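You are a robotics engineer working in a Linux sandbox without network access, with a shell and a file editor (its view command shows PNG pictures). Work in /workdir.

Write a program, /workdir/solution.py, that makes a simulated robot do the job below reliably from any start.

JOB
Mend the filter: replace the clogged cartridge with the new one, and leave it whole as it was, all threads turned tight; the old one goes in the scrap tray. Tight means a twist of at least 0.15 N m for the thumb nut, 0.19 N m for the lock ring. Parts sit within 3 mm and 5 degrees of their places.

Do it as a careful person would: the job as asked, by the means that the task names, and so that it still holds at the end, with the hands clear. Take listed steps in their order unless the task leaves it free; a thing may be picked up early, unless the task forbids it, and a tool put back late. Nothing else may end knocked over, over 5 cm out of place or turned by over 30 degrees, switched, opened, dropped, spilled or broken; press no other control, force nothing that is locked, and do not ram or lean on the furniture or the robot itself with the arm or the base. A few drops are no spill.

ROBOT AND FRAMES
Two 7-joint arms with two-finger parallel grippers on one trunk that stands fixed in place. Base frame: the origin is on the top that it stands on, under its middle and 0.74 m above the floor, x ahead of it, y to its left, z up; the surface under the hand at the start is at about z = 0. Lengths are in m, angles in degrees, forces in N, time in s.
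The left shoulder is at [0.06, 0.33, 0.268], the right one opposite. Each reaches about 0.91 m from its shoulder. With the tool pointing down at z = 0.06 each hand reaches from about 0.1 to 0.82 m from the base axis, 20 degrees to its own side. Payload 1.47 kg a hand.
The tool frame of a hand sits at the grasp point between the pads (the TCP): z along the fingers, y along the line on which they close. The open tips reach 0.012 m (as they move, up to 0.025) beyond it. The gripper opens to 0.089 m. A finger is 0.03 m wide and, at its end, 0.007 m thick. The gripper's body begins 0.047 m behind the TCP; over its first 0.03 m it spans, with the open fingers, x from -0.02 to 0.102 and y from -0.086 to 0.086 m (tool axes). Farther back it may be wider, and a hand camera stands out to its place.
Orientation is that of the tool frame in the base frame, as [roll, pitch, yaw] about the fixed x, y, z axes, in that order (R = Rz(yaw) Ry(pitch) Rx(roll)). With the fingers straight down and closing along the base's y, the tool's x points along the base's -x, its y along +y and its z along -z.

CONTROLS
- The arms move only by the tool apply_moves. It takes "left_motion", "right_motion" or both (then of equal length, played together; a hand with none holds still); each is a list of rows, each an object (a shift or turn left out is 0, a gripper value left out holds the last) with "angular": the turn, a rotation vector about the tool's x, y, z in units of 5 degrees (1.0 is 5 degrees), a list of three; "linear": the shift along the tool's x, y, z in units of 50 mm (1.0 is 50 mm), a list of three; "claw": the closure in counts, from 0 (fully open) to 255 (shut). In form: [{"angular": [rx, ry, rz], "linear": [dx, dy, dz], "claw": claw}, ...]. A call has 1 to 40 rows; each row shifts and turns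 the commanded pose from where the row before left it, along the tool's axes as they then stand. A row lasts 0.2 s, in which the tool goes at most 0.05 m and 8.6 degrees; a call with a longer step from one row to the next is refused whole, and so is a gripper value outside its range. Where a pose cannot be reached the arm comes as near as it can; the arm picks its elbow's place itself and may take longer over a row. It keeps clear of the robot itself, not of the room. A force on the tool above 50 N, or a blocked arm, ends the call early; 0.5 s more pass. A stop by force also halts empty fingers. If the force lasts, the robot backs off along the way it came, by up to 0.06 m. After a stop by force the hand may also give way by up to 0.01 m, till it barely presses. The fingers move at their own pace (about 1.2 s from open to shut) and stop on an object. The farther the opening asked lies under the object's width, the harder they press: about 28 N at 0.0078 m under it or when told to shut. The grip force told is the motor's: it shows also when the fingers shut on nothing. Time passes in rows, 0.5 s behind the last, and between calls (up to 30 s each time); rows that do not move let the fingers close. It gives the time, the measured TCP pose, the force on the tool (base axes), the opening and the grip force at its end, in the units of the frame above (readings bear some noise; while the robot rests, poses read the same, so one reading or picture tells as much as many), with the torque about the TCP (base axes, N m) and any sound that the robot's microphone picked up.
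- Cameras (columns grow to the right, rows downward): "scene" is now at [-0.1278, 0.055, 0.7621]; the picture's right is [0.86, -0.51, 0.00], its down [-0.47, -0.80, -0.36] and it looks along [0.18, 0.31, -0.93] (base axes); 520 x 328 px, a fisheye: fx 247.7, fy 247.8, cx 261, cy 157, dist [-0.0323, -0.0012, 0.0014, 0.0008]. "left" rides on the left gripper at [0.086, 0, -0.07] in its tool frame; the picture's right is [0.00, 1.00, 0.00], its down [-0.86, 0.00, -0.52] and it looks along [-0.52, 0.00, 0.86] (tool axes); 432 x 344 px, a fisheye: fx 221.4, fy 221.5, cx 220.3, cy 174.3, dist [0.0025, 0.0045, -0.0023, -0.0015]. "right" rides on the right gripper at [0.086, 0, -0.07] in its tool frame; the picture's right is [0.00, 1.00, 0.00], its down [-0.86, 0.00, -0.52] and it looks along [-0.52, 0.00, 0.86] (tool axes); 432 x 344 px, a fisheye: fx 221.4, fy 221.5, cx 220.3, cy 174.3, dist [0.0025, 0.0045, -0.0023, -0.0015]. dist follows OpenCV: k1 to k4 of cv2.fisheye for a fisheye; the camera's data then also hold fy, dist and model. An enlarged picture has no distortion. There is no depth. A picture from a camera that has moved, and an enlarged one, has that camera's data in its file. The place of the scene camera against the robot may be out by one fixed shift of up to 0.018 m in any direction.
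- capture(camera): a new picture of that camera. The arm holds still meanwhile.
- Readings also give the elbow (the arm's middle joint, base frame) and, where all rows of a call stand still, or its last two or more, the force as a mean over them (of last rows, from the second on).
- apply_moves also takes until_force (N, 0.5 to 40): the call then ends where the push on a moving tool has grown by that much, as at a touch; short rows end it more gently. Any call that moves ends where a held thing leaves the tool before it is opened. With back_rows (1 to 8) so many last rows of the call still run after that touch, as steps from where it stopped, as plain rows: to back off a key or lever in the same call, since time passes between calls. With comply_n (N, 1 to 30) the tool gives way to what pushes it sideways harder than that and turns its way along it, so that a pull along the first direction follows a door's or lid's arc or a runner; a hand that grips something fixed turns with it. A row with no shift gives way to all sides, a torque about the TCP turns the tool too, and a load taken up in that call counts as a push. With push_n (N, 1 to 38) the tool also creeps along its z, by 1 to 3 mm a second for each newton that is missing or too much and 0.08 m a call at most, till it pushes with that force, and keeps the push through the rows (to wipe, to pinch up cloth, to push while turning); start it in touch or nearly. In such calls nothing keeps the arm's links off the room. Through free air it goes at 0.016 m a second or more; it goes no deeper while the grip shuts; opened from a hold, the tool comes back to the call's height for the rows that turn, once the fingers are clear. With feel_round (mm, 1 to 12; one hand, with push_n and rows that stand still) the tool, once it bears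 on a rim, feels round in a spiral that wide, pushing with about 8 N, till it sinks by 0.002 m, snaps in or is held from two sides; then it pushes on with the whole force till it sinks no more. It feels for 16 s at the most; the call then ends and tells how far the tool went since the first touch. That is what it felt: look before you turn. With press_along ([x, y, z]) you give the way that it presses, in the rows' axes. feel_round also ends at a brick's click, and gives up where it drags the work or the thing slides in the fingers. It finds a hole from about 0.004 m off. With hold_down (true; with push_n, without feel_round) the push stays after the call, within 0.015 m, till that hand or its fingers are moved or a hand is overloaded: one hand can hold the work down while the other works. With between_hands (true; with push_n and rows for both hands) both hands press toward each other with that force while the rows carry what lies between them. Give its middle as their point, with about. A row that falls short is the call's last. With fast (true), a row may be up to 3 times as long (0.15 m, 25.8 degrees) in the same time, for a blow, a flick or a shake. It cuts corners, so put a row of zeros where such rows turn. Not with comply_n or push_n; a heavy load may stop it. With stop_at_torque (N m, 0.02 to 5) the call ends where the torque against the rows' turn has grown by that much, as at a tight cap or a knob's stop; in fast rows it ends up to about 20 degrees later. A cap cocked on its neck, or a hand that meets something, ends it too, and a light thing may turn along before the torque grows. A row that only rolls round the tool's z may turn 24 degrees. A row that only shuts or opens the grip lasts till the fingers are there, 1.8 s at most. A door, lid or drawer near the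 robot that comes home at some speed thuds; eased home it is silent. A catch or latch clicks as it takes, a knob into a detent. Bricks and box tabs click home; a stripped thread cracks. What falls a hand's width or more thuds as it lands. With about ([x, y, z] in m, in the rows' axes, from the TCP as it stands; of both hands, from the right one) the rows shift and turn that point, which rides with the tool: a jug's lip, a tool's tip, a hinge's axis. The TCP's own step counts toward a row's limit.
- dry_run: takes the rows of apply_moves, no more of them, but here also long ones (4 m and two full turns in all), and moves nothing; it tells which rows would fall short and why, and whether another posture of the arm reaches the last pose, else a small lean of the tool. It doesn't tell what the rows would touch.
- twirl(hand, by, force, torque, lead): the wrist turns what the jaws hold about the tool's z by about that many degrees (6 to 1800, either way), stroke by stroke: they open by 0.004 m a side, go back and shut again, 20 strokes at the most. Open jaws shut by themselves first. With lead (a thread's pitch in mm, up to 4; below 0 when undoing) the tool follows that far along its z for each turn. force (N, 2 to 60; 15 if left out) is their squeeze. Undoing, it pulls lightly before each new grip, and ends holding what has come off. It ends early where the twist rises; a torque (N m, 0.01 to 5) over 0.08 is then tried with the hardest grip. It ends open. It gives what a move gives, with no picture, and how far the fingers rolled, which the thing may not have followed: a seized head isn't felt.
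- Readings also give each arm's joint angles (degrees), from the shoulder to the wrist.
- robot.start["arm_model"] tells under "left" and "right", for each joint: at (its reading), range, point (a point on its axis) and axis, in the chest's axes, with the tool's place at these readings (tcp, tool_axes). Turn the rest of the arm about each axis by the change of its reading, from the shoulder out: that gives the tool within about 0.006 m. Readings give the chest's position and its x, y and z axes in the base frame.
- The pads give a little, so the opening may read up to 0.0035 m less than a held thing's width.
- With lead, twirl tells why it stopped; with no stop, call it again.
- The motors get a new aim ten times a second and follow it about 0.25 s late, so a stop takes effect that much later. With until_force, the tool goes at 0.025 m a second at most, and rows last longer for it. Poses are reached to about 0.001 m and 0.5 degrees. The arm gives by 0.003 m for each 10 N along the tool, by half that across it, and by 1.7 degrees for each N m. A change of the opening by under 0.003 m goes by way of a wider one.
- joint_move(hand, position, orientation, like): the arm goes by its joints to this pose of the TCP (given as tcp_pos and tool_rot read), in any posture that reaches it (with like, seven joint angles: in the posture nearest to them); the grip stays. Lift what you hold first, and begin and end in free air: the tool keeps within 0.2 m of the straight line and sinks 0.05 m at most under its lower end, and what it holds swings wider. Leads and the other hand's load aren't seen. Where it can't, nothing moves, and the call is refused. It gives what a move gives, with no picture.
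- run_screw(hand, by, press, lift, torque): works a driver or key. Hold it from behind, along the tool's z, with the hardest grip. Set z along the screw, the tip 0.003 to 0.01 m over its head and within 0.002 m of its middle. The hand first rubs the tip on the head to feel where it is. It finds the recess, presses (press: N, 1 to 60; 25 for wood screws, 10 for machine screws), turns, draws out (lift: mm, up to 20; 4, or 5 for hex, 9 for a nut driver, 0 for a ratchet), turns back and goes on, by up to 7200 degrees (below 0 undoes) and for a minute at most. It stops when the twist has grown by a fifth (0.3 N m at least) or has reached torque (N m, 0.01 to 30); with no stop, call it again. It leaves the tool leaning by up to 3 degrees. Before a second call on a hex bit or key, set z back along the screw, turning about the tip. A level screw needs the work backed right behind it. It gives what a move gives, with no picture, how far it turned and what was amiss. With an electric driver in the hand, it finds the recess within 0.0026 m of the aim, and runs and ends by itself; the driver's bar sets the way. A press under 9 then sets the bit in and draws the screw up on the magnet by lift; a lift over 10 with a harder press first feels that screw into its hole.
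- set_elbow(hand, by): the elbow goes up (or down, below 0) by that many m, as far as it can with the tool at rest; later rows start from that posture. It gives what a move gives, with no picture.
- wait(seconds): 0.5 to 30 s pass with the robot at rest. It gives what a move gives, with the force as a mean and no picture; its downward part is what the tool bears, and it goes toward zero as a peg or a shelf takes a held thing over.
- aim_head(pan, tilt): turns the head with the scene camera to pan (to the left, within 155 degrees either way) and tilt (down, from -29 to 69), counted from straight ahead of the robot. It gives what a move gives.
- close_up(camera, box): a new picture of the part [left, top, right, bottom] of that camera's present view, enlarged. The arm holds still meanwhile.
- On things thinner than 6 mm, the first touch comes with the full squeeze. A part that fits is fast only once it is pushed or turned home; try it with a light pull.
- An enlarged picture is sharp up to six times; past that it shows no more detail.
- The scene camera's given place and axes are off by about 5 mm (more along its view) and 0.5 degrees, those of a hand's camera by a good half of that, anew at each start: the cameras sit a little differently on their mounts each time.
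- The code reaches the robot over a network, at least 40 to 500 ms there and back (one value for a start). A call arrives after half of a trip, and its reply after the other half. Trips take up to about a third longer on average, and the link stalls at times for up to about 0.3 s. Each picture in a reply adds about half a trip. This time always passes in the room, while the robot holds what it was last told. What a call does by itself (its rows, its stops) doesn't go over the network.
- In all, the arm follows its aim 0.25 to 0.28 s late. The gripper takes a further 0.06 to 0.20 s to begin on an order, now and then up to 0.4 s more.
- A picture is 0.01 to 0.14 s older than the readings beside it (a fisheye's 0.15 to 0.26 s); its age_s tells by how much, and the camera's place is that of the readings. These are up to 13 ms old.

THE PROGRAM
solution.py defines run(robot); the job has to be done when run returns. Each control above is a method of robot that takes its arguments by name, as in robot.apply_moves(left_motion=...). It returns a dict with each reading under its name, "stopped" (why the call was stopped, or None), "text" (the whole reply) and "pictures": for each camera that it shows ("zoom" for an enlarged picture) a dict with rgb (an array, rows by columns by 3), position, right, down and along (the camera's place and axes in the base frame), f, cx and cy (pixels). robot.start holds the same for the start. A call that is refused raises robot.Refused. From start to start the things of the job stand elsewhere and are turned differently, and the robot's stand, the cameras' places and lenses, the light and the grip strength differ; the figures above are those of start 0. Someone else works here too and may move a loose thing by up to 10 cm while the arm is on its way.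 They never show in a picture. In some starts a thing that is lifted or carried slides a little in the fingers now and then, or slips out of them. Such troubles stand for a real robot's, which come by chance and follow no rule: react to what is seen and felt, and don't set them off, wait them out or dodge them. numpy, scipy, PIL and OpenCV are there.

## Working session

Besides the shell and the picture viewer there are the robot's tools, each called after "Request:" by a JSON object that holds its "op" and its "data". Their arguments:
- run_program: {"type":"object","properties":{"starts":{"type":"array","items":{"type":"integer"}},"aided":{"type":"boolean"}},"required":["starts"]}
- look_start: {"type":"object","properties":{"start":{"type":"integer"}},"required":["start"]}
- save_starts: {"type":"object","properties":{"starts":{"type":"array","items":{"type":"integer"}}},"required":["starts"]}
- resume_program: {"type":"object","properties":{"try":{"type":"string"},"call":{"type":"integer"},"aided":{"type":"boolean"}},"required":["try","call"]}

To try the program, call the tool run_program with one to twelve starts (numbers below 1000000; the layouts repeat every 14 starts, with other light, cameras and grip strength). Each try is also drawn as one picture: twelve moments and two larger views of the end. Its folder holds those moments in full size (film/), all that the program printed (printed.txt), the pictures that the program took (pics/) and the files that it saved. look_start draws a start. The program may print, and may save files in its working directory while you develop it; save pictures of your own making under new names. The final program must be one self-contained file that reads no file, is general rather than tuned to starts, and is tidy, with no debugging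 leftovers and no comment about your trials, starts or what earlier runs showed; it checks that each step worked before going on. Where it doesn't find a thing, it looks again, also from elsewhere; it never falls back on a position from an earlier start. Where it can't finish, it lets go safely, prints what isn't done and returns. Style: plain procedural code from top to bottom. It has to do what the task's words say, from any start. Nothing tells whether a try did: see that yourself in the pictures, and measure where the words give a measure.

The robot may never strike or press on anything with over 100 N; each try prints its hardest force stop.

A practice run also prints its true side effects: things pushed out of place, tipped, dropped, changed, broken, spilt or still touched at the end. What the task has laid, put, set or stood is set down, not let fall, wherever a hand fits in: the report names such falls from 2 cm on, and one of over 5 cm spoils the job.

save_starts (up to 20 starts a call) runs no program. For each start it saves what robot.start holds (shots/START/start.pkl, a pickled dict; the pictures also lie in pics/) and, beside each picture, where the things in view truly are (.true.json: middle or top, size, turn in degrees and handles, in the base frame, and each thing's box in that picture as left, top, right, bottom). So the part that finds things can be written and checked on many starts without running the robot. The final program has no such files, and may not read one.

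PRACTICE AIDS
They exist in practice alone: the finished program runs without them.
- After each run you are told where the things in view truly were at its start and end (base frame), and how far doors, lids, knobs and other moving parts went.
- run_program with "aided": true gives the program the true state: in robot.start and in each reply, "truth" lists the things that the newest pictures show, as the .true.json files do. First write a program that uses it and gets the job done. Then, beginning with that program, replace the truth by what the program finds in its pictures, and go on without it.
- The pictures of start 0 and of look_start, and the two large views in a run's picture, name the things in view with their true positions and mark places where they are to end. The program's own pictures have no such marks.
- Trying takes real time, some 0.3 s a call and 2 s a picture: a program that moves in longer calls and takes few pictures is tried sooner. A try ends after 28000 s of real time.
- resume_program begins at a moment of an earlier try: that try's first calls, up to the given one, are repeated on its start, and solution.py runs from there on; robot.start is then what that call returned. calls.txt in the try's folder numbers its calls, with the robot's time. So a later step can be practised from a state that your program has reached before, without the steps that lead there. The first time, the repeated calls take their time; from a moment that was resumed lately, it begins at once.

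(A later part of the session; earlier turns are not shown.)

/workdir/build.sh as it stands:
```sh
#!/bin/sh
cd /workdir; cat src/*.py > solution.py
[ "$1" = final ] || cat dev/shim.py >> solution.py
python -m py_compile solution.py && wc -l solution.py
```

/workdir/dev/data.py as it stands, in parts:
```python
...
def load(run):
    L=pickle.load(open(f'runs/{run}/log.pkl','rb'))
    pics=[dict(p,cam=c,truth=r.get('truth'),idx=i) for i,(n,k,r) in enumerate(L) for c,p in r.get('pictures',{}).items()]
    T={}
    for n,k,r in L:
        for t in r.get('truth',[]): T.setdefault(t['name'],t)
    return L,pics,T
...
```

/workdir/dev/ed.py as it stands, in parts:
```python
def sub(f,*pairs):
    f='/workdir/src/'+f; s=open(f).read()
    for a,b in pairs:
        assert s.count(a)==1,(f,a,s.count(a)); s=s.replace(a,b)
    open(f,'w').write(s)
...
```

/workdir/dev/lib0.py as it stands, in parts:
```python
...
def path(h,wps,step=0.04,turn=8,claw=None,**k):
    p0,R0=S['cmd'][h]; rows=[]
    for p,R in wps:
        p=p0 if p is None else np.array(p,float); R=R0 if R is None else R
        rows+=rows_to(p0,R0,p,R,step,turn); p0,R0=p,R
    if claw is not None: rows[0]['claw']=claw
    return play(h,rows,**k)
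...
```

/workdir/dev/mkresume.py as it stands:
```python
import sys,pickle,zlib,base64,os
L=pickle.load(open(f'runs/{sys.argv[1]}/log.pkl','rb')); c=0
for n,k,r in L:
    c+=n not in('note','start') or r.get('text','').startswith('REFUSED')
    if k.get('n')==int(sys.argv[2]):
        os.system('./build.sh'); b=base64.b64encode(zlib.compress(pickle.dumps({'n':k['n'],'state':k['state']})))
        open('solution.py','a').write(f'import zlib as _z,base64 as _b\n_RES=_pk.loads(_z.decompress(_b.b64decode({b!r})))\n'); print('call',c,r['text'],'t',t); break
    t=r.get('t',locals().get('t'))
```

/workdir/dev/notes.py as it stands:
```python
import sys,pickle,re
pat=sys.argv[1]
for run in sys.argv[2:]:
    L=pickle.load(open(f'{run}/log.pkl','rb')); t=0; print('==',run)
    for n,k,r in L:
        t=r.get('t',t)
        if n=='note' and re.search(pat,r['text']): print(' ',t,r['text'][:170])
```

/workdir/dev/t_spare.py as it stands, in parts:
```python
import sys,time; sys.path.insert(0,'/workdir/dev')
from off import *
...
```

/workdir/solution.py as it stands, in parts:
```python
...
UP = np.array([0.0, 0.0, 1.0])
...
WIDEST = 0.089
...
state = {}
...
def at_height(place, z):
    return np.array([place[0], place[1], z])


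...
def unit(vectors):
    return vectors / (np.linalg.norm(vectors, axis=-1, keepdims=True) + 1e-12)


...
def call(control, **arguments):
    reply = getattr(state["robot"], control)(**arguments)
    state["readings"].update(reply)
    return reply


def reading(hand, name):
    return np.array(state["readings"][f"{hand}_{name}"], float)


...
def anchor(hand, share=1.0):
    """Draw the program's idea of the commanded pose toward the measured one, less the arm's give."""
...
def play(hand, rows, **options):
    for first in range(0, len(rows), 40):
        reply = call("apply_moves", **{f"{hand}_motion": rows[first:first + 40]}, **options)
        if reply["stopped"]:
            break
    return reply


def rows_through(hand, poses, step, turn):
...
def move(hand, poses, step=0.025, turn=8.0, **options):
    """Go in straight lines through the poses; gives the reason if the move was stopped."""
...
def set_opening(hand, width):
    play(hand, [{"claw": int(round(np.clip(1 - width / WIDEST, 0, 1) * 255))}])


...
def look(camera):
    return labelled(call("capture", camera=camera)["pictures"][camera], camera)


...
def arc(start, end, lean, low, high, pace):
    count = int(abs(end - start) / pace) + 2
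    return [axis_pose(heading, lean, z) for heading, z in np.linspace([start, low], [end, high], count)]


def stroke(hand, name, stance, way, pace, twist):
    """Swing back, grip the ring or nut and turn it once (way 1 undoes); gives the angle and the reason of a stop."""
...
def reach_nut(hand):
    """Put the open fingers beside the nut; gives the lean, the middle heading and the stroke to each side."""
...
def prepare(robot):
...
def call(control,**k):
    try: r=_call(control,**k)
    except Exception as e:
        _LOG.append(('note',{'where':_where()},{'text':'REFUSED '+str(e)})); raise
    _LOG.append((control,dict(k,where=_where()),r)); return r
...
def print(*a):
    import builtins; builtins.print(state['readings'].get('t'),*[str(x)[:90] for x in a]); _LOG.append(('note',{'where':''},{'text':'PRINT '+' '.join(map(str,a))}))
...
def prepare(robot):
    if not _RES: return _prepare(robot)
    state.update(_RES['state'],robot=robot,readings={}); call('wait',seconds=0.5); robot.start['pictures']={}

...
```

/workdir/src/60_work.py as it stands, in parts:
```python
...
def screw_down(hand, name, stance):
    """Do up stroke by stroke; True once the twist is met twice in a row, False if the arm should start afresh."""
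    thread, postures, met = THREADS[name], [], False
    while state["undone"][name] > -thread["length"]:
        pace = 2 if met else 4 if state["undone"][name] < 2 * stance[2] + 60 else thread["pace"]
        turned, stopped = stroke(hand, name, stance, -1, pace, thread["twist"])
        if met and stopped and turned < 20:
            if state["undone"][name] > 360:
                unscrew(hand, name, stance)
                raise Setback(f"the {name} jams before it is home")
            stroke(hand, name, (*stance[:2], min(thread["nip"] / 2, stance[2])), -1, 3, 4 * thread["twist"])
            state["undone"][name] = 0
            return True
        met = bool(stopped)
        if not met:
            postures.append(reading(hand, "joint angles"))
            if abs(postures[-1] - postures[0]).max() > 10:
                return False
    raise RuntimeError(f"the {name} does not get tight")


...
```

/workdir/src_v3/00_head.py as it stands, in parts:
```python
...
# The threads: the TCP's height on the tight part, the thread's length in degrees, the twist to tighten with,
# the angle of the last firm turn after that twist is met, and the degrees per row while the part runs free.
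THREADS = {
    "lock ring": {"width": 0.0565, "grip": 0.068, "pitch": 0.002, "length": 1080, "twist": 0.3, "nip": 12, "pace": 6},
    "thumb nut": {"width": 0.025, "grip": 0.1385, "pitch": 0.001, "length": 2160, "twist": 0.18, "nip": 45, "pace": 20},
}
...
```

Request:
{"op": "resume_program", "data": {"try": "027_start94", "call": 490, "aided": true}}

```text
start 94: the program ran to its end; ended at 1059 s after 132 calls; force stops 0; side effects: none; picture: runs/030_start94/film.png
truly, at the start (base frame, m): cartridge middle [0.161, 0.01, 0.022], turned 179.0 degrees; baffle disc middle [0.238, 0.059, 0.106], turned -135.0 degrees; filter bowl middle [0.238, 0.059, 0.104], turned -135.0 degrees; thumb nut middle [0.238, 0.059, 0.118], turned -135.0 degrees; lock ring middle [0.238, 0.059, 0.053], turned -135.0 degrees; clogged cartridge middle [0.238, 0.059, 0.079], turned -135.0 degrees; scrap tray top [0.2, 0.208, 0.004], turned 100.0 degrees; filter leaflet middle [0.469, -0.079, 0.133], turned -132.0 degrees; scrap tray middle [0.2, 0.208, 0.018], turned 100.0 degrees
truly, at the end (base frame, m): cartridge middle [0.238, 0.059, 0.079], turned 179.0 degrees; baffle disc middle [0.238, 0.058, 0.106], turned -150.0 degrees; filter bowl middle [0.349, 0.129, 0.052], turned -107.0 degrees; thumb nut middle [0.238, 0.059, 0.119], turned 48.0 degrees; lock ring middle [0.349, 0.129, 0.009], turned -73.0 degrees; clogged cartridge middle [0.196, 0.208, 0.026], turned -90.0 degrees; scrap tray top [0.2, 0.208, 0.004], turned 100.0 degrees; scrap tray middle [0.2, 0.208, 0.018], turned 100.0 degrees; filter leaflet middle [0.469, -0.079, 0.133], turned -132.0 degrees; round locating stop middle [-0.071, -0.226, 0.014], turned -135.0 degrees
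thumb nut -30:-6/0 -28:-15/0 -26:-10/0 -24:-17/1 -22:-12/1 -20:-21/1 -18:-15/3 -16:-19/4 -14:-15/6 -12:-13/9 -10:-13/11 -8:-13/12 -6:-8/15 -4:-4/16 -2:-7/19 0:-10/21 2:-9/23 4:-2/24 6:-6/26 8:-6/29 10:-5/30 12:-2/32 14:-5/34 16:-6/37 18:-6/38 20:-5/41 22:-3/43 24:-5/44 26:-2/46 28:-1/49
thumb nut 40:-2/49 38:2/47 36:-1/45 34:2/43 32:4/41 30:3/39 28:0/37 26:4/35 24:-2/33 22:1/31 20:7/29 18:4/27 16:8/25 14:6/23 12:4/21 10:8/19 8:8/17 6:9/15 4:11/13 2:10/11 0:15/9 -2:12/8 -4:14/7 -6:10/7 -8:15/6 -10:6/6 -12:1/6 -14:12/6 -16:12/6 -18:16/6 -20:15/6 -22:18/5 -24:19/3 -26:22/2 -28:24/2 -30:18/2 -32:19/1 -34:16/1 -36:10/1 -38:10/1 -40:11/1 -42:18/1 -44:20/1 -46:21/0 -48:28/0 -50:25/0 -52:21/-1 -54:27/-1 -56:17/-1 -58:18/-1
thumb nut -30:1/-1 -28:-13/-1 -26:-11/-1 -24:-16/-1 -22:-22/-1 -20:-23/0 -18:-14/2 -16:-16/4 -14:-10/6 -12:-12/8 -10:-12/10 -8:-14/12 -6:-11/14 -4:-8/16 -2:-8/18 0:-7/20 2:-2/22 4:-2/24 6:-4/26 8:-3/28 10:-11/30 12:-4/32 14:-2/34 16:-4/36 18:-4/38 20:-2/40 22:-5/42 24:1/44 26:-3/46 28:3/48
```

```bash
cd /workdir && cat > dev/nutend.py <<'EOF'
import sys,pickle,numpy as np
for run in sys.argv[1:]:
    L=pickle.load(open(f'{run}/log.pkl','rb')); out=run[5:]
    for name,key in(('thumb nut','do_up_nut/screw_down/stroke/move'),('lock ring','work_ring/screw_down/stroke/move')):
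        o=[]; g=[]
        for n,k,r in L:
            if n=='apply_moves' and k['where'].startswith(key) and 'stop_at_torque' in k:
                y=[x['yaw'] for x in r.get('truth',[]) if x['name']==name]; g.append(r['left_gripper_force'])
                o.append((y[0] if y else 0,r['left_wrist_torque'][2],'S' if r['stopped'] else ''))
        if o: out+=f" | {np.mean(g):.1f}N "+' '.join(f'{(y-o[-1][0])%360:.0f}:{t:.2f}{s}' for y,t,s in o[-4:])
    print(out)
EOF
python dev/nutend.py runs/02[3-7]_* | sort -k3 | grep N
cat > dev/e15.py <<'EOF'

import builtins
def _y(name): return [x['yaw'] for x in state['readings'].get('truth',[]) if x['name']==name]
def run(robot):
    prepare(robot); h='left'; name='thumb nut'
    st=reach_nut(h)
    for half,pace in((22,3),(22,3),(77,3),(77,3),(22,1),(77,10)):
        state['undone'][name]=0; r=stroke(h,name,(0,st[1],half),-1,pace,.7); builtins.print(half,pace,r,_y(name),reading(h,'wrist_torque'))
    set_opening(h,.035); move(h,arc(st[1]-77,st[1],0,.1385,.1385,8))
    for i in range(2):
        r=call('twirl',hand=h,by=60,force=60,torque=.3,lead=1); builtins.print(r['text'][-420:],r['left_gripper_force']); look(h); builtins.print(_y(name))
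EOF
python dev/mkresume.py 027_start94 11; cat dev/e15.py >> solution.py
```

```text
026_start70 | 25.9N 21:0.08 10:-0.09S 9:-0.11S 0:0.19 | 25.3N 12:0.19 9:0.02S 8:-0.33S 0:1.01
025_start56 | 27.8N 14:0.05 9:-0.15S 9:-0.18S 0:0.05 | 27.1N 43:0.06 11:-0.14S 5:-0.10S 0:0.88
026_start76 | 27.8N 15:0.05 7:-0.12S 5:-0.03S 0:0.12 | 27.2N 24:0.06 8:-0.12S 8:-0.15S 0:1.05
027_start95 | 27.8N 17:0.10 10:-0.09S 10:-0.12S 0:0.17 | 27.3N 56:0.07 9:-0.23S 8:-0.39S 0:1.06
025_start57 | 27.8N 18:0.07 8:-0.08S 8:-0.07S 0:0.11 | 27.2N 21:0.02 11:-0.26S 9:-0.07S 0:1.03
023_start39 | 27.9N 13:0.10 6:0.03S 4:-0.16S 0:0.22
024_start48 | 27.9N 15:0.07 7:-0.08S 8:-0.11S 0:0.17 | 27.3N 18:0.13 5:-0.50S 4:-0.57S 0:0.59
027_start89 | 27.9N 15:0.09 9:-0.15S 5:0.00S 0:0.24 | 27.4N 40:0.05 9:-0.35S 3:-0.29S 0:1.06
027_start88 | 27.9N 16:0.07 10:-0.09S 9:-0.08S 0:0.15 | 27.3N 58:0.02 10:-0.15S 5:-0.16S 0:0.72
026_start72 | 27.9N 17:0.08 10:-0.13S 7:-0.10S 0:0.23
027_start94 | 27.9N 17:0.11 8:-0.16S 8:-0.09S 0:0.16 | 27.2N 16:0.13 9:-0.06S 4:-0.22S 0:1.12
027_start97 | 27.9N 18:0.07 10:-0.16S 7:-0.08S 0:0.24 | 27.2N 39:-0.04 6:-0.08S 6:-0.16S 0:0.70
026_start77 | 27.9N 18:0.12 5:-0.10S 5:-0.10S 0:0.17 | 27.3N 33:-0.01 9:-0.32S 4:-0.62S 0:1.16
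025_start66 | 27.9N 19:0.05 9:-0.11S 6:-0.03S 0:0.12 | 27.1N 18:0.15 8:-0.37S 7:0.06S 0:0.83
024_start42 | 27.9N 19:0.13 9:-0.15S 9:-0.12S 0:0.14 | 27.3N 39:0.02 10:-0.04S 9:-0.26S 0:1.04
024_start54 | 27.9N 21:0.07 9:-0.08S 10:-0.16S 0:0.21 | 27.3N 18:0.08 5:-0.56S 4:-0.32S 0:0.77
027_start93 | 27.9N 39:0.02 9:-0.15S 8:-0.08S 0:0.17 | 27.2N 52:-0.05 7:-0.30S 2:-0.41S 0:0.71
026_start82 | 27.9N 61:-0.02 10:-0.08S 9:-0.08S 0:0.08 | 27.3N 21:0.05 8:-0.35S 7:-0.29S 0:0.74
027_start85 | 28.0N 16:0.11 7:-0.15S 6:-0.16S 0:0.21 | 27.3N 14:0.16 7:-0.09S 6:-0.33S 0:0.74
024_start50 | 28.0N 19:0.06 9:-0.12S 9:-0.11S 0:0.13 | 27.3N 12:0.07 5:-0.59S 4:-0.62S 0:0.55
025_start60 | 28.0N 31:0.05 9:-0.15S 9:-0.01S 0:0.11 | 27.4N 38:-0.01 8:-0.33S 8:0.27S 0:0.95
024_start45 | 28.0N 39:0.04 6:-0.11S 5:-0.11S 0:0.24 | 27.0N 43:0.05 8:-0.28S 3:-0.19S 0:0.73
025_start62 | 28.1N 18:0.05 11:-0.09S 10:-0.08S 0:0.04 | 27.2N 20:0.07 9:-0.15S 3:-0.68S 0:1.02
1558 solution.py
call 490 STEP 11 put_in ['bowl'] t 920.4
```

Request:
{"op": "resume_program", "data": {"try": "027_start94", "call": 490, "aided": true}}

```text
start 94: the program ran to its end; ended at 1049 s after 43 calls; force stops 0; side effects: none; picture: runs/031_start94/film.png
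truly, at the start (base frame, m): cartridge middle [0.161, 0.01, 0.022], turned 179.0 degrees; baffle disc middle [0.238, 0.059, 0.106], turned -135.0 degrees; filter bowl middle [0.238, 0.059, 0.104], turned -135.0 degrees; thumb nut middle [0.238, 0.059, 0.118], turned -135.0 degrees; lock ring middle [0.238, 0.059, 0.053], turned -135.0 degrees; clogged cartridge middle [0.238, 0.059, 0.079], turned -135.0 degrees; scrap tray top [0.2, 0.208, 0.004], turned 100.0 degrees; filter leaflet middle [0.469, -0.079, 0.133], turned -132.0 degrees; scrap tray middle [0.2, 0.208, 0.018], turned 100.0 degrees
truly, at the end (base frame, m): cartridge middle [0.238, 0.059, 0.079], turned 179.0 degrees; baffle disc middle [0.238, 0.058, 0.106], turned -150.0 degrees; filter bowl middle [0.349, 0.129, 0.052], turned -107.0 degrees; thumb nut middle [0.238, 0.059, 0.118], turned -10.0 degrees; lock ring middle [0.349, 0.129, 0.009], turned -73.0 degrees; clogged cartridge middle [0.196, 0.208, 0.026], turned -90.0 degrees; scrap tray top [0.2, 0.208, 0.004], turned 100.0 degrees; scrap tray middle [0.2, 0.208, 0.018], turned 100.0 degrees; filter leaflet middle [0.469, -0.079, 0.133], turned -132.0 degrees; round locating stop middle [-0.071, -0.226, 0.014], turned -135.0 degrees
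22 3 (np.float64(43.66135478148658), None) [-1.0] [ 0.02 -0.06  0.13]
22 3 (np.float64(43.76257651949476), None) [-2.0] [ 0.08 -0.05  0.11]
77 3 (np.float64(153.66205292098493), None) [-4.0] [0.04 0.01 0.19]
77 3 (np.float64(153.86292558339568), None) [-7.0] [0.03 0.   0.15]
22 1 (np.float64(43.460831182977074), None) [-8.0] [-0.01 -0.01  0.16]
77 10 (np.float64(153.6618783831862), None) [-9.0] [-0.02  0.01  0.12]
[-0.14, 0.14, -0.16]
right_wrist_torque: [-0.04, 0.0, -0.05]
right_gripper_width: 0.0889
right_gripper_force: 0.1
right_joint angles: [8.6, -50.0, -0.6, 136.1, -0.3, 93.8, -101.6]
right_elbow: [-0.1271, -0.3591, 0.4991]
chest position: [-0.0001, 0.0, 0.2681]
chest axes: [[1.0, 0.0, 0.0], [0.0, 1.0, 0.0], [0.0, 0.0, 1.0]]
head pan, tilt: [46.7, 61.9]
stops so far: 1, the hardest at 50 N
fingers rolled: 60.0
strokes: 2 0.1
[-10.0]
 [-0.01, 0.04, -0.02]
right_wrist_torque: [0.04, 0.04, 0.01]
right_gripper_width: 0.0889
right_gripper_force: 0.0
right_joint angles: [8.6, -50.0, -0.6, 136.1, -0.3, 93.8, -101.6]
right_elbow: [-0.1271, -0.3591, 0.4991]
chest position: [-0.0001, 0.0, 0.2681]
chest axes: [[1.0, 0.0, 0.0], [0.0, 1.0, 0.0], [0.0, 0.0, 1.0]]
head pan, tilt: [46.7, 61.9]
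stops so far: 1, the hardest at 50 N
fingers rolled: 60.0
strokes: 2 0.1
[-10.0]
```

```bash
cd /workdir && python - <<'EOF'
import sys; sys.path.insert(0,'/workdir/dev')
from ed import *
sub('00_head.py',('"nip": 12','"nips": (7,)'),('"nip": 45','"nips": (150, 150)'),
('the angle of the last firm turn after','the angles of the last firm strokes after'))
sub('60_work.py',('''            stroke(hand, name, (*stance[:2], min(thread["nip"] / 2, stance[2])), -1, 3, 4 * thread["twist"])
''','''            for nip in thread["nips"]:
                stroke(hand, name, (*stance[:2], nip / 2), -1, 3, 3 * thread["twist"])
'''))
EOF
./build.sh
```

```text
1559 solution.py
```

Request:
{"op": "run_program", "data": {"starts": [98,100,101,104,105,106,110,109], "aided": true}}

```text
start 98: the program ran to its end; ended at 1166 s after 687 calls; force stops 0; side effects: none; picture: runs/032_start98/film.png
truly, at the start (base frame, m): cartridge middle [0.255, 0.126, 0.022], turned -27.0 degrees; baffle disc middle [0.277, 0.26, 0.106], turned -90.0 degrees; filter bowl middle [0.277, 0.26, 0.104], turned -90.0 degrees; thumb nut middle [0.277, 0.26, 0.118], turned -90.0 degrees; lock ring middle [0.277, 0.26, 0.053], turned -90.0 degrees; clogged cartridge middle [0.277, 0.26, 0.079], turned -90.0 degrees; scrap tray top [0.248, 0.46, 0.004], turned 159.0 degrees; filter leaflet middle [0.472, 0.14, 0.133], turned -77.0 degrees; scrap tray middle [0.248, 0.46, 0.018], turned 159.0 degrees; round locating stop middle [0.259, -0.16, 0.014], turned -90.0 degrees; spacer sleeve middle [0.329, -0.205, 0.016], turned -90.0 degrees; rest pad middle [0.261, -0.219, 0.006], turned -90.0 degrees; spacer sleeve middle [0.329, -0.265, 0.016], turned -90.0 degrees
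truly, at the end (base frame, m): cartridge middle [0.277, 0.26, 0.079], turned -27.0 degrees; baffle disc middle [0.277, 0.26, 0.106], turned -91.0 degrees; filter bowl middle [0.277, 0.26, 0.104], turned -91.0 degrees; thumb nut middle [0.277, 0.26, 0.118], turned 42.0 degrees; lock ring middle [0.277, 0.26, 0.052], turned -139.0 degrees; clogged cartridge middle [0.252, 0.464, 0.026], turned -124.0 degrees; scrap tray top [0.248, 0.46, 0.004], turned 159.0 degrees; spacer sleeve middle [0.329, -0.265, 0.016], turned -90.0 degrees; rest pad middle [0.261, -0.277, 0.006], turned -90.0 degrees; spacer sleeve middle [0.329, -0.205, 0.016], turned -90.0 degrees; rest pad middle [0.261, -0.219, 0.006], turned -90.0 degrees; filter leaflet middle [0.472, 0.14, 0.133], turned -77.0 degrees; round locating stop middle [0.259, -0.16, 0.014], turned -90.0 degrees; pine rail blank middle [0.184, -0.203, 0.01], turned -90.0 degrees; scrap tray middle [0.248, 0.46, 0.018], turned 159.0 degrees; jig leaflet middle [0.556, -0.495, 0.133], turned -90.0 degrees
1166.1 The filter is mended.

start 100: the program ran to its end; ended at 1240 s after 725 calls; force stops 0; side effects: none; picture: runs/032_start100/film.png
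truly, at the start (base frame, m): cartridge middle [0.144, 0.222, 0.022], turned -176.0 degrees; baffle disc middle [0.277, 0.16, 0.106], turned -90.0 degrees; filter bowl middle [0.277, 0.16, 0.104], turned -90.0 degrees; thumb nut middle [0.277, 0.16, 0.118], turned -90.0 degrees; lock ring middle [0.277, 0.16, 0.053], turned -90.0 degrees; clogged cartridge middle [0.277, 0.16, 0.079], turned -90.0 degrees; scrap tray top [0.273, 0.338, 0.004], turned 97.0 degrees; scrap tray middle [0.273, 0.338, 0.018], turned 97.0 degrees; filter leaflet middle [0.538, 0.159, 0.133], turned -85.0 degrees
truly, at the end (base frame, m): cartridge middle [0.277, 0.159, 0.079], turned -119.0 degrees; baffle disc middle [0.277, 0.16, 0.106], turned -88.0 degrees; filter bowl middle [0.277, 0.159, 0.104], turned -89.0 degrees; thumb nut middle [0.277, 0.16, 0.118], turned 37.0 degrees; lock ring middle [0.277, 0.16, 0.052], turned -135.0 degrees; clogged cartridge middle [0.273, 0.336, 0.026], turned -47.0 degrees; scrap tray top [0.273, 0.338, 0.004], turned 97.0 degrees; spacer sleeve middle [0.329, -0.305, 0.016], turned -90.0 degrees; round locating stop middle [0.259, -0.26, 0.014], turned -90.0 degrees; scrap tray middle [0.273, 0.338, 0.018], turned 97.0 degrees; spacer sleeve middle [0.329, -0.365, 0.016], turned -90.0 degrees; rest pad middle [0.261, -0.319, 0.006], turned -90.0 degrees; rest pad middle [0.261, -0.377, 0.006], turned -90.0 degrees; pine rail blank middle [0.184, -0.303, 0.01], turned -90.0 degrees; filter leaflet middle [0.538, 0.159, 0.133], turned -85.0 degrees
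686.2 Trying again: the thumb nut slipped out of the fingers.
1240.3 The filter is mended.

start 101: the program ran to its end; ended at 1194 s after 705 calls; force stops 0; side effects: none; picture: runs/032_start101/film.png
truly, at the start (base frame, m): cartridge middle [0.344, 0.337, 0.022], turned 122.0 degrees; baffle disc middle [0.277, 0.26, 0.106], turned -90.0 degrees; filter bowl middle [0.277, 0.26, 0.104], turned -90.0 degrees; thumb nut middle [0.277, 0.26, 0.118], turned -90.0 degrees; lock ring middle [0.277, 0.26, 0.053], turned -90.0 degrees; clogged cartridge middle [0.277, 0.26, 0.079], turned -90.0 degrees; scrap tray top [0.215, 0.421, 0.004], turned 172.0 degrees; filter leaflet middle [0.538, 0.296, 0.133], turned -95.0 degrees; scrap tray middle [0.215, 0.421, 0.018], turned 172.0 degrees; spacer sleeve middle [0.329, -0.205, 0.016], turned -90.0 degrees; round locating stop middle [0.259, -0.16, 0.014], turned -90.0 degrees
truly, at the end (base frame, m): cartridge middle [0.278, 0.26, 0.079], turned 121.0 degrees; baffle disc middle [0.277, 0.259, 0.106], turned -89.0 degrees; filter bowl middle [0.277, 0.259, 0.104], turned -90.0 degrees; thumb nut middle [0.277, 0.26, 0.118], turned 43.0 degrees; lock ring middle [0.277, 0.26, 0.052], turned -134.0 degrees; clogged cartridge middle [0.216, 0.42, 0.026], turned 0.0 degrees; scrap tray top [0.215, 0.421, 0.004], turned 172.0 degrees; spacer sleeve middle [0.329, -0.265, 0.016], turned -90.0 degrees; rest pad middle [0.261, -0.277, 0.006], turned -90.0 degrees; spacer sleeve middle [0.329, -0.205, 0.016], turned -90.0 degrees; rest pad middle [0.261, -0.219, 0.006], turned -90.0 degrees; round locating stop middle [0.259, -0.16, 0.014], turned -90.0 degrees; filter leaflet middle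 [0.538, 0.296, 0.133], turned -95.0 degrees; scrap tray middle [0.215, 0.421, 0.018], turned 172.0 degrees; pine rail blank middle [0.184, -0.203, 0.01], turned -90.0 degrees; jig leaflet middle [0.555, -0.495, 0.133], turned -90.0 degrees
1194.0 The filter is mended.

start 104: the program ran to its end; ended at 1192 s after 628 calls; force stops 0; side effects: none; picture: runs/032_start104/film.png
truly, at the start (base frame, m): cartridge middle [0.134, 0.082, 0.022], turned -13.0 degrees; baffle disc middle [0.238, 0.059, 0.106], turned -135.0 degrees; filter bowl middle [0.238, 0.059, 0.104], turned -135.0 degrees; thumb nut middle [0.238, 0.059, 0.118], turned -135.0 degrees; lock ring middle [0.238, 0.059, 0.053], turned -135.0 degrees; clogged cartridge middle [0.238, 0.059, 0.079], turned -135.0 degrees; scrap tray top [0.214, 0.282, 0.004], turned 171.0 degrees; filter leaflet middle [0.489, -0.013, 0.133], turned -148.0 degrees
truly, at the end (base frame, m): cartridge middle [0.238, 0.059, 0.079], turned -13.0 degrees; baffle disc middle [0.239, 0.059, 0.106], turned -135.0 degrees; filter bowl middle [0.239, 0.059, 0.104], turned -134.0 degrees; thumb nut middle [0.238, 0.059, 0.118], turned -4.0 degrees; lock ring middle [0.238, 0.059, 0.052], turned -164.0 degrees; clogged cartridge middle [0.216, 0.28, 0.026], turned -103.0 degrees; scrap tray top [0.214, 0.282, 0.004], turned 171.0 degrees; scrap tray middle [0.214, 0.282, 0.018], turned 171.0 degrees; filter leaflet middle [0.489, -0.013, 0.133], turned -148.0 degrees
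1191.5 The filter is mended.

start 105: the program ran to its end; ended at 1359 s after 753 calls; force stops 0; side effects: none; picture: runs/032_start105/film.png
truly, at the start (base frame, m): cartridge middle [0.176, 0.235, 0.022], turned 106.0 degrees; baffle disc middle [0.277, 0.16, 0.106], turned -90.0 degrees; filter bowl middle [0.277, 0.16, 0.104], turned -90.0 degrees; thumb nut middle [0.277, 0.16, 0.118], turned -90.0 degrees; lock ring middle [0.277, 0.16, 0.053], turned -90.0 degrees; clogged cartridge middle [0.277, 0.16, 0.079], turned -90.0 degrees; scrap tray top [0.244, 0.387, 0.004], turned -85.0 degrees; filter leaflet middle [0.521, 0.165, 0.133], turned -70.0 degrees; scrap tray middle [0.244, 0.387, 0.018], turned -85.0 degrees
truly, at the end (base frame, m): cartridge middle [0.277, 0.16, 0.079], turned 72.0 degrees; baffle disc middle [0.277, 0.16, 0.106], turned -91.0 degrees; filter bowl middle [0.277, 0.16, 0.104], turned -89.0 degrees; thumb nut middle [0.277, 0.16, 0.118], turned -68.0 degrees; lock ring middle [0.277, 0.16, 0.052], turned -140.0 degrees; clogged cartridge middle [0.247, 0.387, 0.026], turned -30.0 degrees; scrap tray top [0.244, 0.387, 0.004], turned -85.0 degrees; spacer sleeve middle [0.329, -0.305, 0.016], turned -90.0 degrees; round locating stop middle [0.259, -0.26, 0.014], turned -90.0 degrees; spacer sleeve middle [0.329, -0.365, 0.016], turned -90.0 degrees; rest pad middle [0.261, -0.319, 0.006], turned -90.0 degrees; rest pad middle [0.261, -0.377, 0.006], turned -90.0 degrees; pine rail blank middle [0.184, -0.303, 0.01], turned -90.0 degrees; scrap tray middle [0.244, 0.387, 0.018], turned -85.0 degrees; filter leaflet middle [0.521, 0.165, 0.133], turned -70.0 degrees
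717.9 Trying again: the thumb nut slipped out of the fingers.
1359.3 The filter is mended.

start 106: the program ran to its end; ended at 1208 s after 593 calls; force stops 0; side effects: none; picture: runs/032_start106/film.png
truly, at the start (base frame, m): cartridge middle [0.264, 0.229, 0.022], turned 44.0 degrees; baffle disc middle [0.277, 0.11, 0.106], turned -90.0 degrees; filter bowl middle [0.277, 0.11, 0.104], turned -90.0 degrees; thumb nut middle [0.277, 0.11, 0.118], turned -90.0 degrees; lock ring middle [0.277, 0.11, 0.053], turned -90.0 degrees; clogged cartridge middle [0.277, 0.11, 0.079], turned -90.0 degrees; scrap tray top [0.264, 0.379, 0.004], turned -86.0 degrees; filter leaflet middle [0.538, 0.196, 0.133], turned -85.0 degrees; scrap tray middle [0.264, 0.379, 0.018], turned -86.0 degrees
truly, at the end (base frame, m): cartridge middle [0.277, 0.11, 0.079], turned 43.0 degrees; baffle disc middle [0.277, 0.11, 0.106], turned -90.0 degrees; filter bowl middle [0.277, 0.11, 0.104], turned -91.0 degrees; thumb nut middle [0.277, 0.11, 0.118], turned -1.0 degrees; lock ring middle [0.277, 0.11, 0.052], turned -128.0 degrees; clogged cartridge middle [0.264, 0.384, 0.026], turned -27.0 degrees; scrap tray top [0.264, 0.379, 0.004], turned -86.0 degrees; round locating stop middle [0.259, -0.31, 0.014], turned -90.0 degrees; spacer sleeve middle [0.329, -0.355, 0.016], turned -90.0 degrees; scrap tray middle [0.264, 0.379, 0.018], turned -86.0 degrees; rest pad middle [0.261, -0.369, 0.006], turned -90.0 degrees; spacer sleeve middle [0.329, -0.415, 0.016], turned -90.0 degrees; pine rail blank middle [0.184, -0.353, 0.01], turned -90.0 degrees; rest pad middle [0.261, -0.427, 0.006], turned -90.0 degrees; filter leaflet middle [0.538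, 0.196, 0.133], turned -85.0 degrees
1208.3 The filter is mended.

start 110: the program ran to its end; ended at 1095 s after 623 calls; force stops 0; side effects: none; picture: runs/032_start110/film.png
truly, at the start (base frame, m): cartridge middle [0.256, 0.262, 0.022], turned 41.0 degrees; baffle disc middle [0.238, 0.059, 0.106], turned -135.0 degrees; filter bowl middle [0.238, 0.059, 0.104], turned -135.0 degrees; thumb nut middle [0.238, 0.059, 0.118], turned -135.0 degrees; lock ring middle [0.238, 0.059, 0.053], turned -135.0 degrees; clogged cartridge middle [0.238, 0.059, 0.079], turned -135.0 degrees; scrap tray top [0.402, 0.218, 0.004], turned -130.0 degrees; filter leaflet middle [0.488, -0.014, 0.133], turned -119.0 degrees; scrap tray middle [0.402, 0.218, 0.018], turned -130.0 degrees
truly, at the end (base frame, m): cartridge middle [0.239, 0.059, 0.079], turned -4.0 degrees; baffle disc middle [0.239, 0.059, 0.106], turned -135.0 degrees; filter bowl middle [0.238, 0.059, 0.104], turned -134.0 degrees; thumb nut middle [0.238, 0.059, 0.118], turned -13.0 degrees; lock ring middle [0.238, 0.059, 0.052], turned -169.0 degrees; clogged cartridge middle [0.407, 0.22, 0.026], turned -105.0 degrees; scrap tray top [0.402, 0.218, 0.004], turned -130.0 degrees; scrap tray middle [0.402, 0.218, 0.018], turned -130.0 degrees; filter leaflet middle [0.488, -0.014, 0.133], turned -119.0 degrees
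1095.2 The filter is mended.

start 109: the program ran to its end; ended at 1203 s after 652 calls; force stops 0; side effects: none; picture: runs/032_start109/film.png
truly, at the start (base frame, m): cartridge middle [0.086, 0.048, 0.022], turned -67.0 degrees; baffle disc middle [0.168, -0.012, 0.106], turned -135.0 degrees; filter bowl middle [0.168, -0.012, 0.104], turned -135.0 degrees; thumb nut middle [0.168, -0.012, 0.118], turned -135.0 degrees; lock ring middle [0.168, -0.012, 0.053], turned -135.0 degrees; clogged cartridge middle [0.168, -0.012, 0.079], turned -135.0 degrees; scrap tray top [0.243, 0.253, 0.004], turned -106.0 degrees; filter leaflet middle [0.388, -0.059, 0.133], turned -144.0 degrees; scrap tray middle [0.243, 0.253, 0.018], turned -106.0 degrees
truly, at the end (base frame, m): cartridge middle [0.168, -0.012, 0.079], turned -128.0 degrees; baffle disc middle [0.167, -0.012, 0.106], turned -135.0 degrees; filter bowl middle [0.167, -0.012, 0.104], turned -135.0 degrees; thumb nut middle [0.168, -0.012, 0.118], turned 5.0 degrees; lock ring middle [0.168, -0.012, 0.052], turned -152.0 degrees; clogged cartridge middle [0.251, 0.26, 0.026], turned -150.0 degrees; scrap tray top [0.243, 0.253, 0.004], turned -106.0 degrees; scrap tray middle [0.243, 0.253, 0.018], turned -106.0 degrees; filter leaflet middle [0.388, -0.059, 0.133], turned -144.0 degrees
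1203.0 The filter is mended.
```

```bash
cd /workdir; rm -rf src_v3; cp -r src src_v3; python dev/nutend.py runs/032_*; python dev/events.py runs/032_* runs/026_start70 runs/026_start76| grep -v mended | cut -c1-170; python dev/notes.py 'ROOM -|ROOM 0.00|REFUSED' runs/032_* | grep -v ==; for r in 032_start100:678:687 032_start105:710:718 026_start70:1068:1079 026_start76:995:1004; do IFS=: read a b c <<< $r; echo $a; python dev/trace.py $a $b $c "thumb nut" "filter bowl" | cut -c1-230; done
```

```text
032_start100 | 27.9N 4:0.14 4:0.19 1:0.13 0:0.23 | 27.3N 34:-0.02 7:-0.11S 4:0.23S 0:0.96
032_start101 | 27.9N 5:0.22 4:0.13 1:0.23 0:0.20 | 27.1N 41:0.05 5:-0.19S 5:-0.14S 0:0.82
032_start104 | 27.8N 4:0.14 3:0.21 0:0.13 0:0.14 | 27.3N 21:-0.01 9:-0.39S 3:-0.64S 0:-0.76S
032_start105 | 27.8N 4:0.28 4:0.07 1:0.18 0:0.12 | 27.1N 54:-0.05 6:-0.37S 6:-0.34S 0:0.69
032_start106 | 27.9N 4:0.13 4:0.12 1:0.21 0:0.11 | 27.2N 15:0.11 7:-0.32S 6:-0.10S 0:0.71
032_start109 | 27.9N 4:0.10 4:0.16 1:0.09 0:0.25 | 27.2N 63:0.06 8:-0.17S 3:-0.39S 0:0.89
032_start110 | 27.0N 4:0.20 3:0.11 0:0.21 0:0.13 | 26.4N 19:0.07 8:-0.11S 5:-0.30S 0:0.80
032_start98 | 28.0N 4:0.28 3:0.19 0:0.20 0:0.22 | 27.2N 35:0.08 7:0.03S 6:-0.10S 0:0.76
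== runs/032_start100
   611.1 c365 SLIDE cartridge [1.4 0.1 2.1] tilt 3 z0.188 n/slip_on/travel/move_joints/move_joints
   684.8 c410 FELL thumb nut [0.336 0.045 0.037] -> [0.337 0.044 0.008] tilt 0 in/slip_on/travel/move_to_height/move_to
   686.2 Trying again: the thumb nut slipped out of the fingers.
== runs/032_start101
   629.3 c371 SLIDE cartridge [ 0.3 -0.4  2.7] tilt 1 z0.189 n/slip_on/travel/move_joints/move_joints
== runs/032_start104
== runs/032_start105
   716.4 c409 FELL thumb nut [0.328 0.039 0.038] -> [ 0.367 -0.015  0.008] tilt 180 in/slip_on/travel/move_to_height/move_to
   717.9 Trying again: the thumb nut slipped out of the fingers.
   756.3 c427 SLIDE thumb nut [-0.2 -0.1  0.1] tilt 100 z0.12 /set_down/travel/move_joints/move_joints
   765.2 c431 FELL thumb nut [0.328 0.04  0.018] -> [0.318 0.039 0.012] tilt 90 set_on_bench/set_down/let_go/set_opening
   787.5 c445 MOVED thumb nut [0.318 0.039 0.012] -> [0.317 0.038 0.042] tilt 90 h/take/lift_clear/move_to_height/move_to
   789.7 c446 MOVED thumb nut [0.317 0.038 0.042] -> [0.317 0.04  0.115] tilt 90 h/set_down/travel/move_to_height/move_to
   792.9 c447 MOVED thumb nut [0.317 0.04  0.115] -> [0.328 0.04  0.116] tilt 90 /set_down/travel/move_joints/move_joints
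   795.1 c448 MOVED thumb nut [0.328 0.04  0.116] -> [0.329 0.04  0.078] tilt 90 tch/set_on_bench/set_down/travel/move_to
   797.8 c449 MOVED thumb nut [0.329 0.04  0.078] -> [0.329 0.04  0.033] tilt 90 t_in/fetch/set_on_bench/set_down/move_to
   800.9 c450 MOVED thumb nut [0.329 0.04  0.033] -> [0.329 0.04  0.012] tilt 90 t_in/fetch/set_on_bench/set_down/move_to
   829.4 c467 SLIDE thumb nut [-0.1  0.  -0.4] tilt 10 z0.121 /set_down/travel/move_joints/move_joints
   837.9 c471 FELL thumb nut [0.327 0.04  0.019] -> [0.327 0.038 0.008] tilt 0 set_on_bench/set_down/let_go/set_opening
== runs/032_start106
== runs/032_start109
== runs/032_start110
== runs/032_start98
== runs/026_start70
   498.1 c321 FELL thumb nut [0.277 0.26  0.162] -> [0.326 0.322 0.01 ] tilt 29 t/set_aside/set_on_bench/set_down/travel
   499.3 INJECT thumb nut 4
   501.9 Trying again: the thumb nut slipped out of the fingers.
   506.4 Trying again: the hand has no room for the thumb nut.
   516.3 Trying again: the hand has no room for the thumb nut.
   526.4 Trying again: the hand has no room for the thumb nut.
   562.3 Trying again: stopped while reaching for the thumb nut: stopped in row 10 (left hand): the force on the tool changed by as m
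   742.6 c460 FELL cartridge [0.255 0.126 0.052] -> [0.235 0.187 0.013] tilt 90 put_in/slip_on/travel
   743.8 INJECT new cartridge 7
   745.8 Trying again: the new cartridge slipped out of the fingers.
   785.1 c481 SLIDE cartridge [-0.3 -0.5  0.7] tilt 121 z0.103 wn/travel/travel/move_joints/move_joints
   787.1 c482 SLIDE cartridge [ 0.3  0.7 -0.2] tilt 170 z0.117 wn/travel/travel/move_joints/move_joints
   892.9 c543 SLIDE thumb nut [-0.6  0.6  2.9] tilt 3 z0.228 on/travel/travel/move_joints/move_joints
   1077.2 c659 FELL filter bowl [0.144 0.092 0.081] -> [0.122 0.05  0.056] tilt 19 _on/travel/travel/move_to_height/move_to
   1077.2 c659 MOVED lock ring [0.143 0.092 0.03 ] -> [0.128 0.063 0.012] tilt 7 _on/travel/travel/move_to_height/move_to
   1078.4 c660 MOVED filter bowl [0.122 0.05  0.056] -> [0.13  0.065 0.052] tilt 0 /slip_on/travel/travel/check/set_opening
   1078.4 Trying again: the bowl slipped out of the fingers.
== runs/026_start76
   659.2 c309 FELL clogged cartridge [0.239 0.058 0.174] -> [0.155 0.112 0.013] tilt 90 scrap_old_cartridge/set_down/travel
   660.8 INJECT old cartridge 6
   664.3 Trying again: the old cartridge slipped out of the fingers.
   803.3 c366 FELL cartridge [0.13  0.077 0.053] -> [0.154 0.131 0.013] tilt 90 put_in/slip_on/travel
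   804.9 INJECT new cartridge 7
   807.7 Trying again: the new cartridge slipped out of the fingers.
   859.6 c387 SLIDE cartridge [ 0.2  0.4 -0. ] tilt 125 z0.195 wn/travel/travel/move_joints/move_joints
   861.9 c388 SLIDE cartridge [ 0.1 -0.2  0.1] tilt 170 z0.221 wn/travel/travel/move_joints/move_joints
   1001.7 c459 FELL thumb nut [0.356 0.116 0.038] -> [0.359 0.115 0.008] tilt 0 _on/travel/travel/move_to_height/move_to
   1003.4 Trying again: the thumb nut slipped out of the fingers.
032_start100
407 679 fetch/take/move_to p336.8,44.7,28.6 y-8 F0,-0,0 Tz0.00 w44.5 [filter [0.213, 0.047, 0.052] y-105.0 t0] [thumb  [0.336, 0.044, 0.008] y21.0 t0]
408 680 fetch/take/set_opening p336.8,44.7,28.6 y-8 F-0,0,0 Tz0.03 w25.0 [thumb  [0.336, 0.045, 0.008] y22.0 t0]
409 682 /lift_clear/move_to_height/move_to p336.4,45.4,58.4 y-8 F0,-0,0 Tz-0.01 w25.0 [thumb  [0.336, 0.045, 0.037] y22.0 t0]
410 685 p_on/travel/move_to_height/move_to p336.7,44.9,209.5 y-8 F1,0,0 Tz-0.05 w15.5 STOP row 7: the held thing left the tool [thumb  [0.337, 0.044, 0.008] y26.0 t0]
411 686 slip_on/travel/check/set_opening p336.7,44.9,209.5 y-8 F-0,0,-1 Tz0.01 w42.4
     PRINT Trying again: the thumb nut slipped out of the fingers.
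032_start105
407 712 fetch/take/set_opening p327.9,38.6,27.8 y42 F-0,-0,0 Tz0.01 w24.7 [filter [0.204, 0.051, 0.052] y-105.0 t0] [thumb  [0.329, 0.039, 0.008] y-85.0 t0]
408 714 /lift_clear/move_to_height/move_to p327.7,38.0,58.0 y42 F-1,0,-0 Tz0.02 w24.7 [thumb  [0.328, 0.039, 0.038] y-85.0 t0]
409 716 p_on/travel/move_to_height/move_to p329.2,36.7,191.2 y42 F1,-0,3 Tz0.00 w16.5 STOP row 7: the held thing left the tool [thumb  [0.367, -0.015, 0.008] y154.0 t180]
410 718 slip_on/travel/check/set_opening p327.9,38.4,188.0 y42 F0,-0,0 Tz-0.01 w42.6
     PRINT Trying again: the thumb nut slipped out of the fingers.
026_start70
656 1072 fetch/take/move_to p142.6,91.2,73.1 y-26 F1,0,-1 Tz0.00 w62.2 [filter [0.144, 0.092, 0.052] y-15.0 t0] [thumb  [0.277, 0.26, 0.118] y115.0 t0]
657 1073 fetch/take/set_opening p143.0,91.7,73.4 y-26 F-1,0,1 Tz0.00 w41.0 [filter [0.144, 0.091, 0.052] y-15.0 t0]
658 1075 /lift_clear/move_to_height/move_to p142.9,92.1,103.4 y-26 F0,0,-0 Tz-0.01 w41.0 [filter [0.144, 0.092, 0.081] y-15.0 t0]
659 1077 avel/travel/move_to_height/move_to p143.0,92.2,270.7 y-26 F-1,-0,-1 Tz-0.01 w32.9 heard: thud [filter [0.122, 0.05, 0.056] y-8.0 t19]
660 1078 on/travel/travel/check/set_opening p143.2,91.9,270.3 y-26 F0,-0,-0 Tz-0.01 w59.8 [filter [0.13, 0.065, 0.052] y-4.0 t0]
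     PRINT Trying again: the bowl slipped out of the fingers.
026_start76
457 996 fetch/take/set_opening p356.2,116.4,28.4 y-31 F1,1,1 Tz-0.03 w24.7 [filter [0.164, -0.049, 0.052] y-134.0 t0] [thumb  [0.356, 0.116, 0.008] y21.0 t0]
458 998 /lift_clear/move_to_height/move_to p356.5,116.4,58.4 y-31 F0,-0,-2 Tz0.02 w24.7 [thumb  [0.356, 0.116, 0.038] y21.0 t0]
459 1002 avel/travel/move_to_height/move_to p356.3,115.1,211.1 y-31 F1,-0,0 Tz0.00 w16.2 STOP row 7: the held thing left the tool heard: thud [thumb  [0.359, 0.115, 0.008] y24.0 t0]
460 1003 on/travel/travel/check/set_opening p356.3,115.2,211.0 y-31 F1,0,0 Tz0.01 w42.8
     PRINT Trying again: the thumb nut slipped out of the fingers.
```

```bash
cd /workdir && cat > dev/e16.py <<'EOF'

_travel=travel; _PLAN={}; _rng=np.random.default_rng()
for _n in _rng.choice(['bowl','thumb nut','baffle disc','old cartridge','new cartridge'],3,replace=False,p=[.25,.2,.22,.13,.2]):
    _PLAN[str(_n)]=int(_rng.choice({'bowl':[2,11],'thumb nut':[4,9],'baffle disc':[5,8],'old cartridge':[6],'new cartridge':[7]}[_n]))
def travel(hand,place,axes,bend=1):
    name=state['held']
    if name and _PLAN.get(name)==_N[0]:
        del _PLAN[name]
        p,ax=state['aim'][hand]; up=_rng.uniform(.06,.15) if _N[0]>6 else _rng.uniform(.0,.03)
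        side=unit(at_height(place-p,0))*(_rng.uniform(0,.04) if _N[0]<7 else 0)
        rows=rows_through(hand,[(p+up*UP,ax),(p+up*UP+side,ax)],.02,8)
        rows[-1]['claw']=int((1-(state['width']+.004)/WIDEST)*255)
        play(hand,rows+[{},{}]); set_opening(hand,state['width']-.009); anchor(hand); print('INJECT',name,_N[0])
    return _travel(hand,place,axes,bend)
EOF
cat src/*.py dev/shim.py dev/e16.py > solution.py
```

```text
(no output)
```

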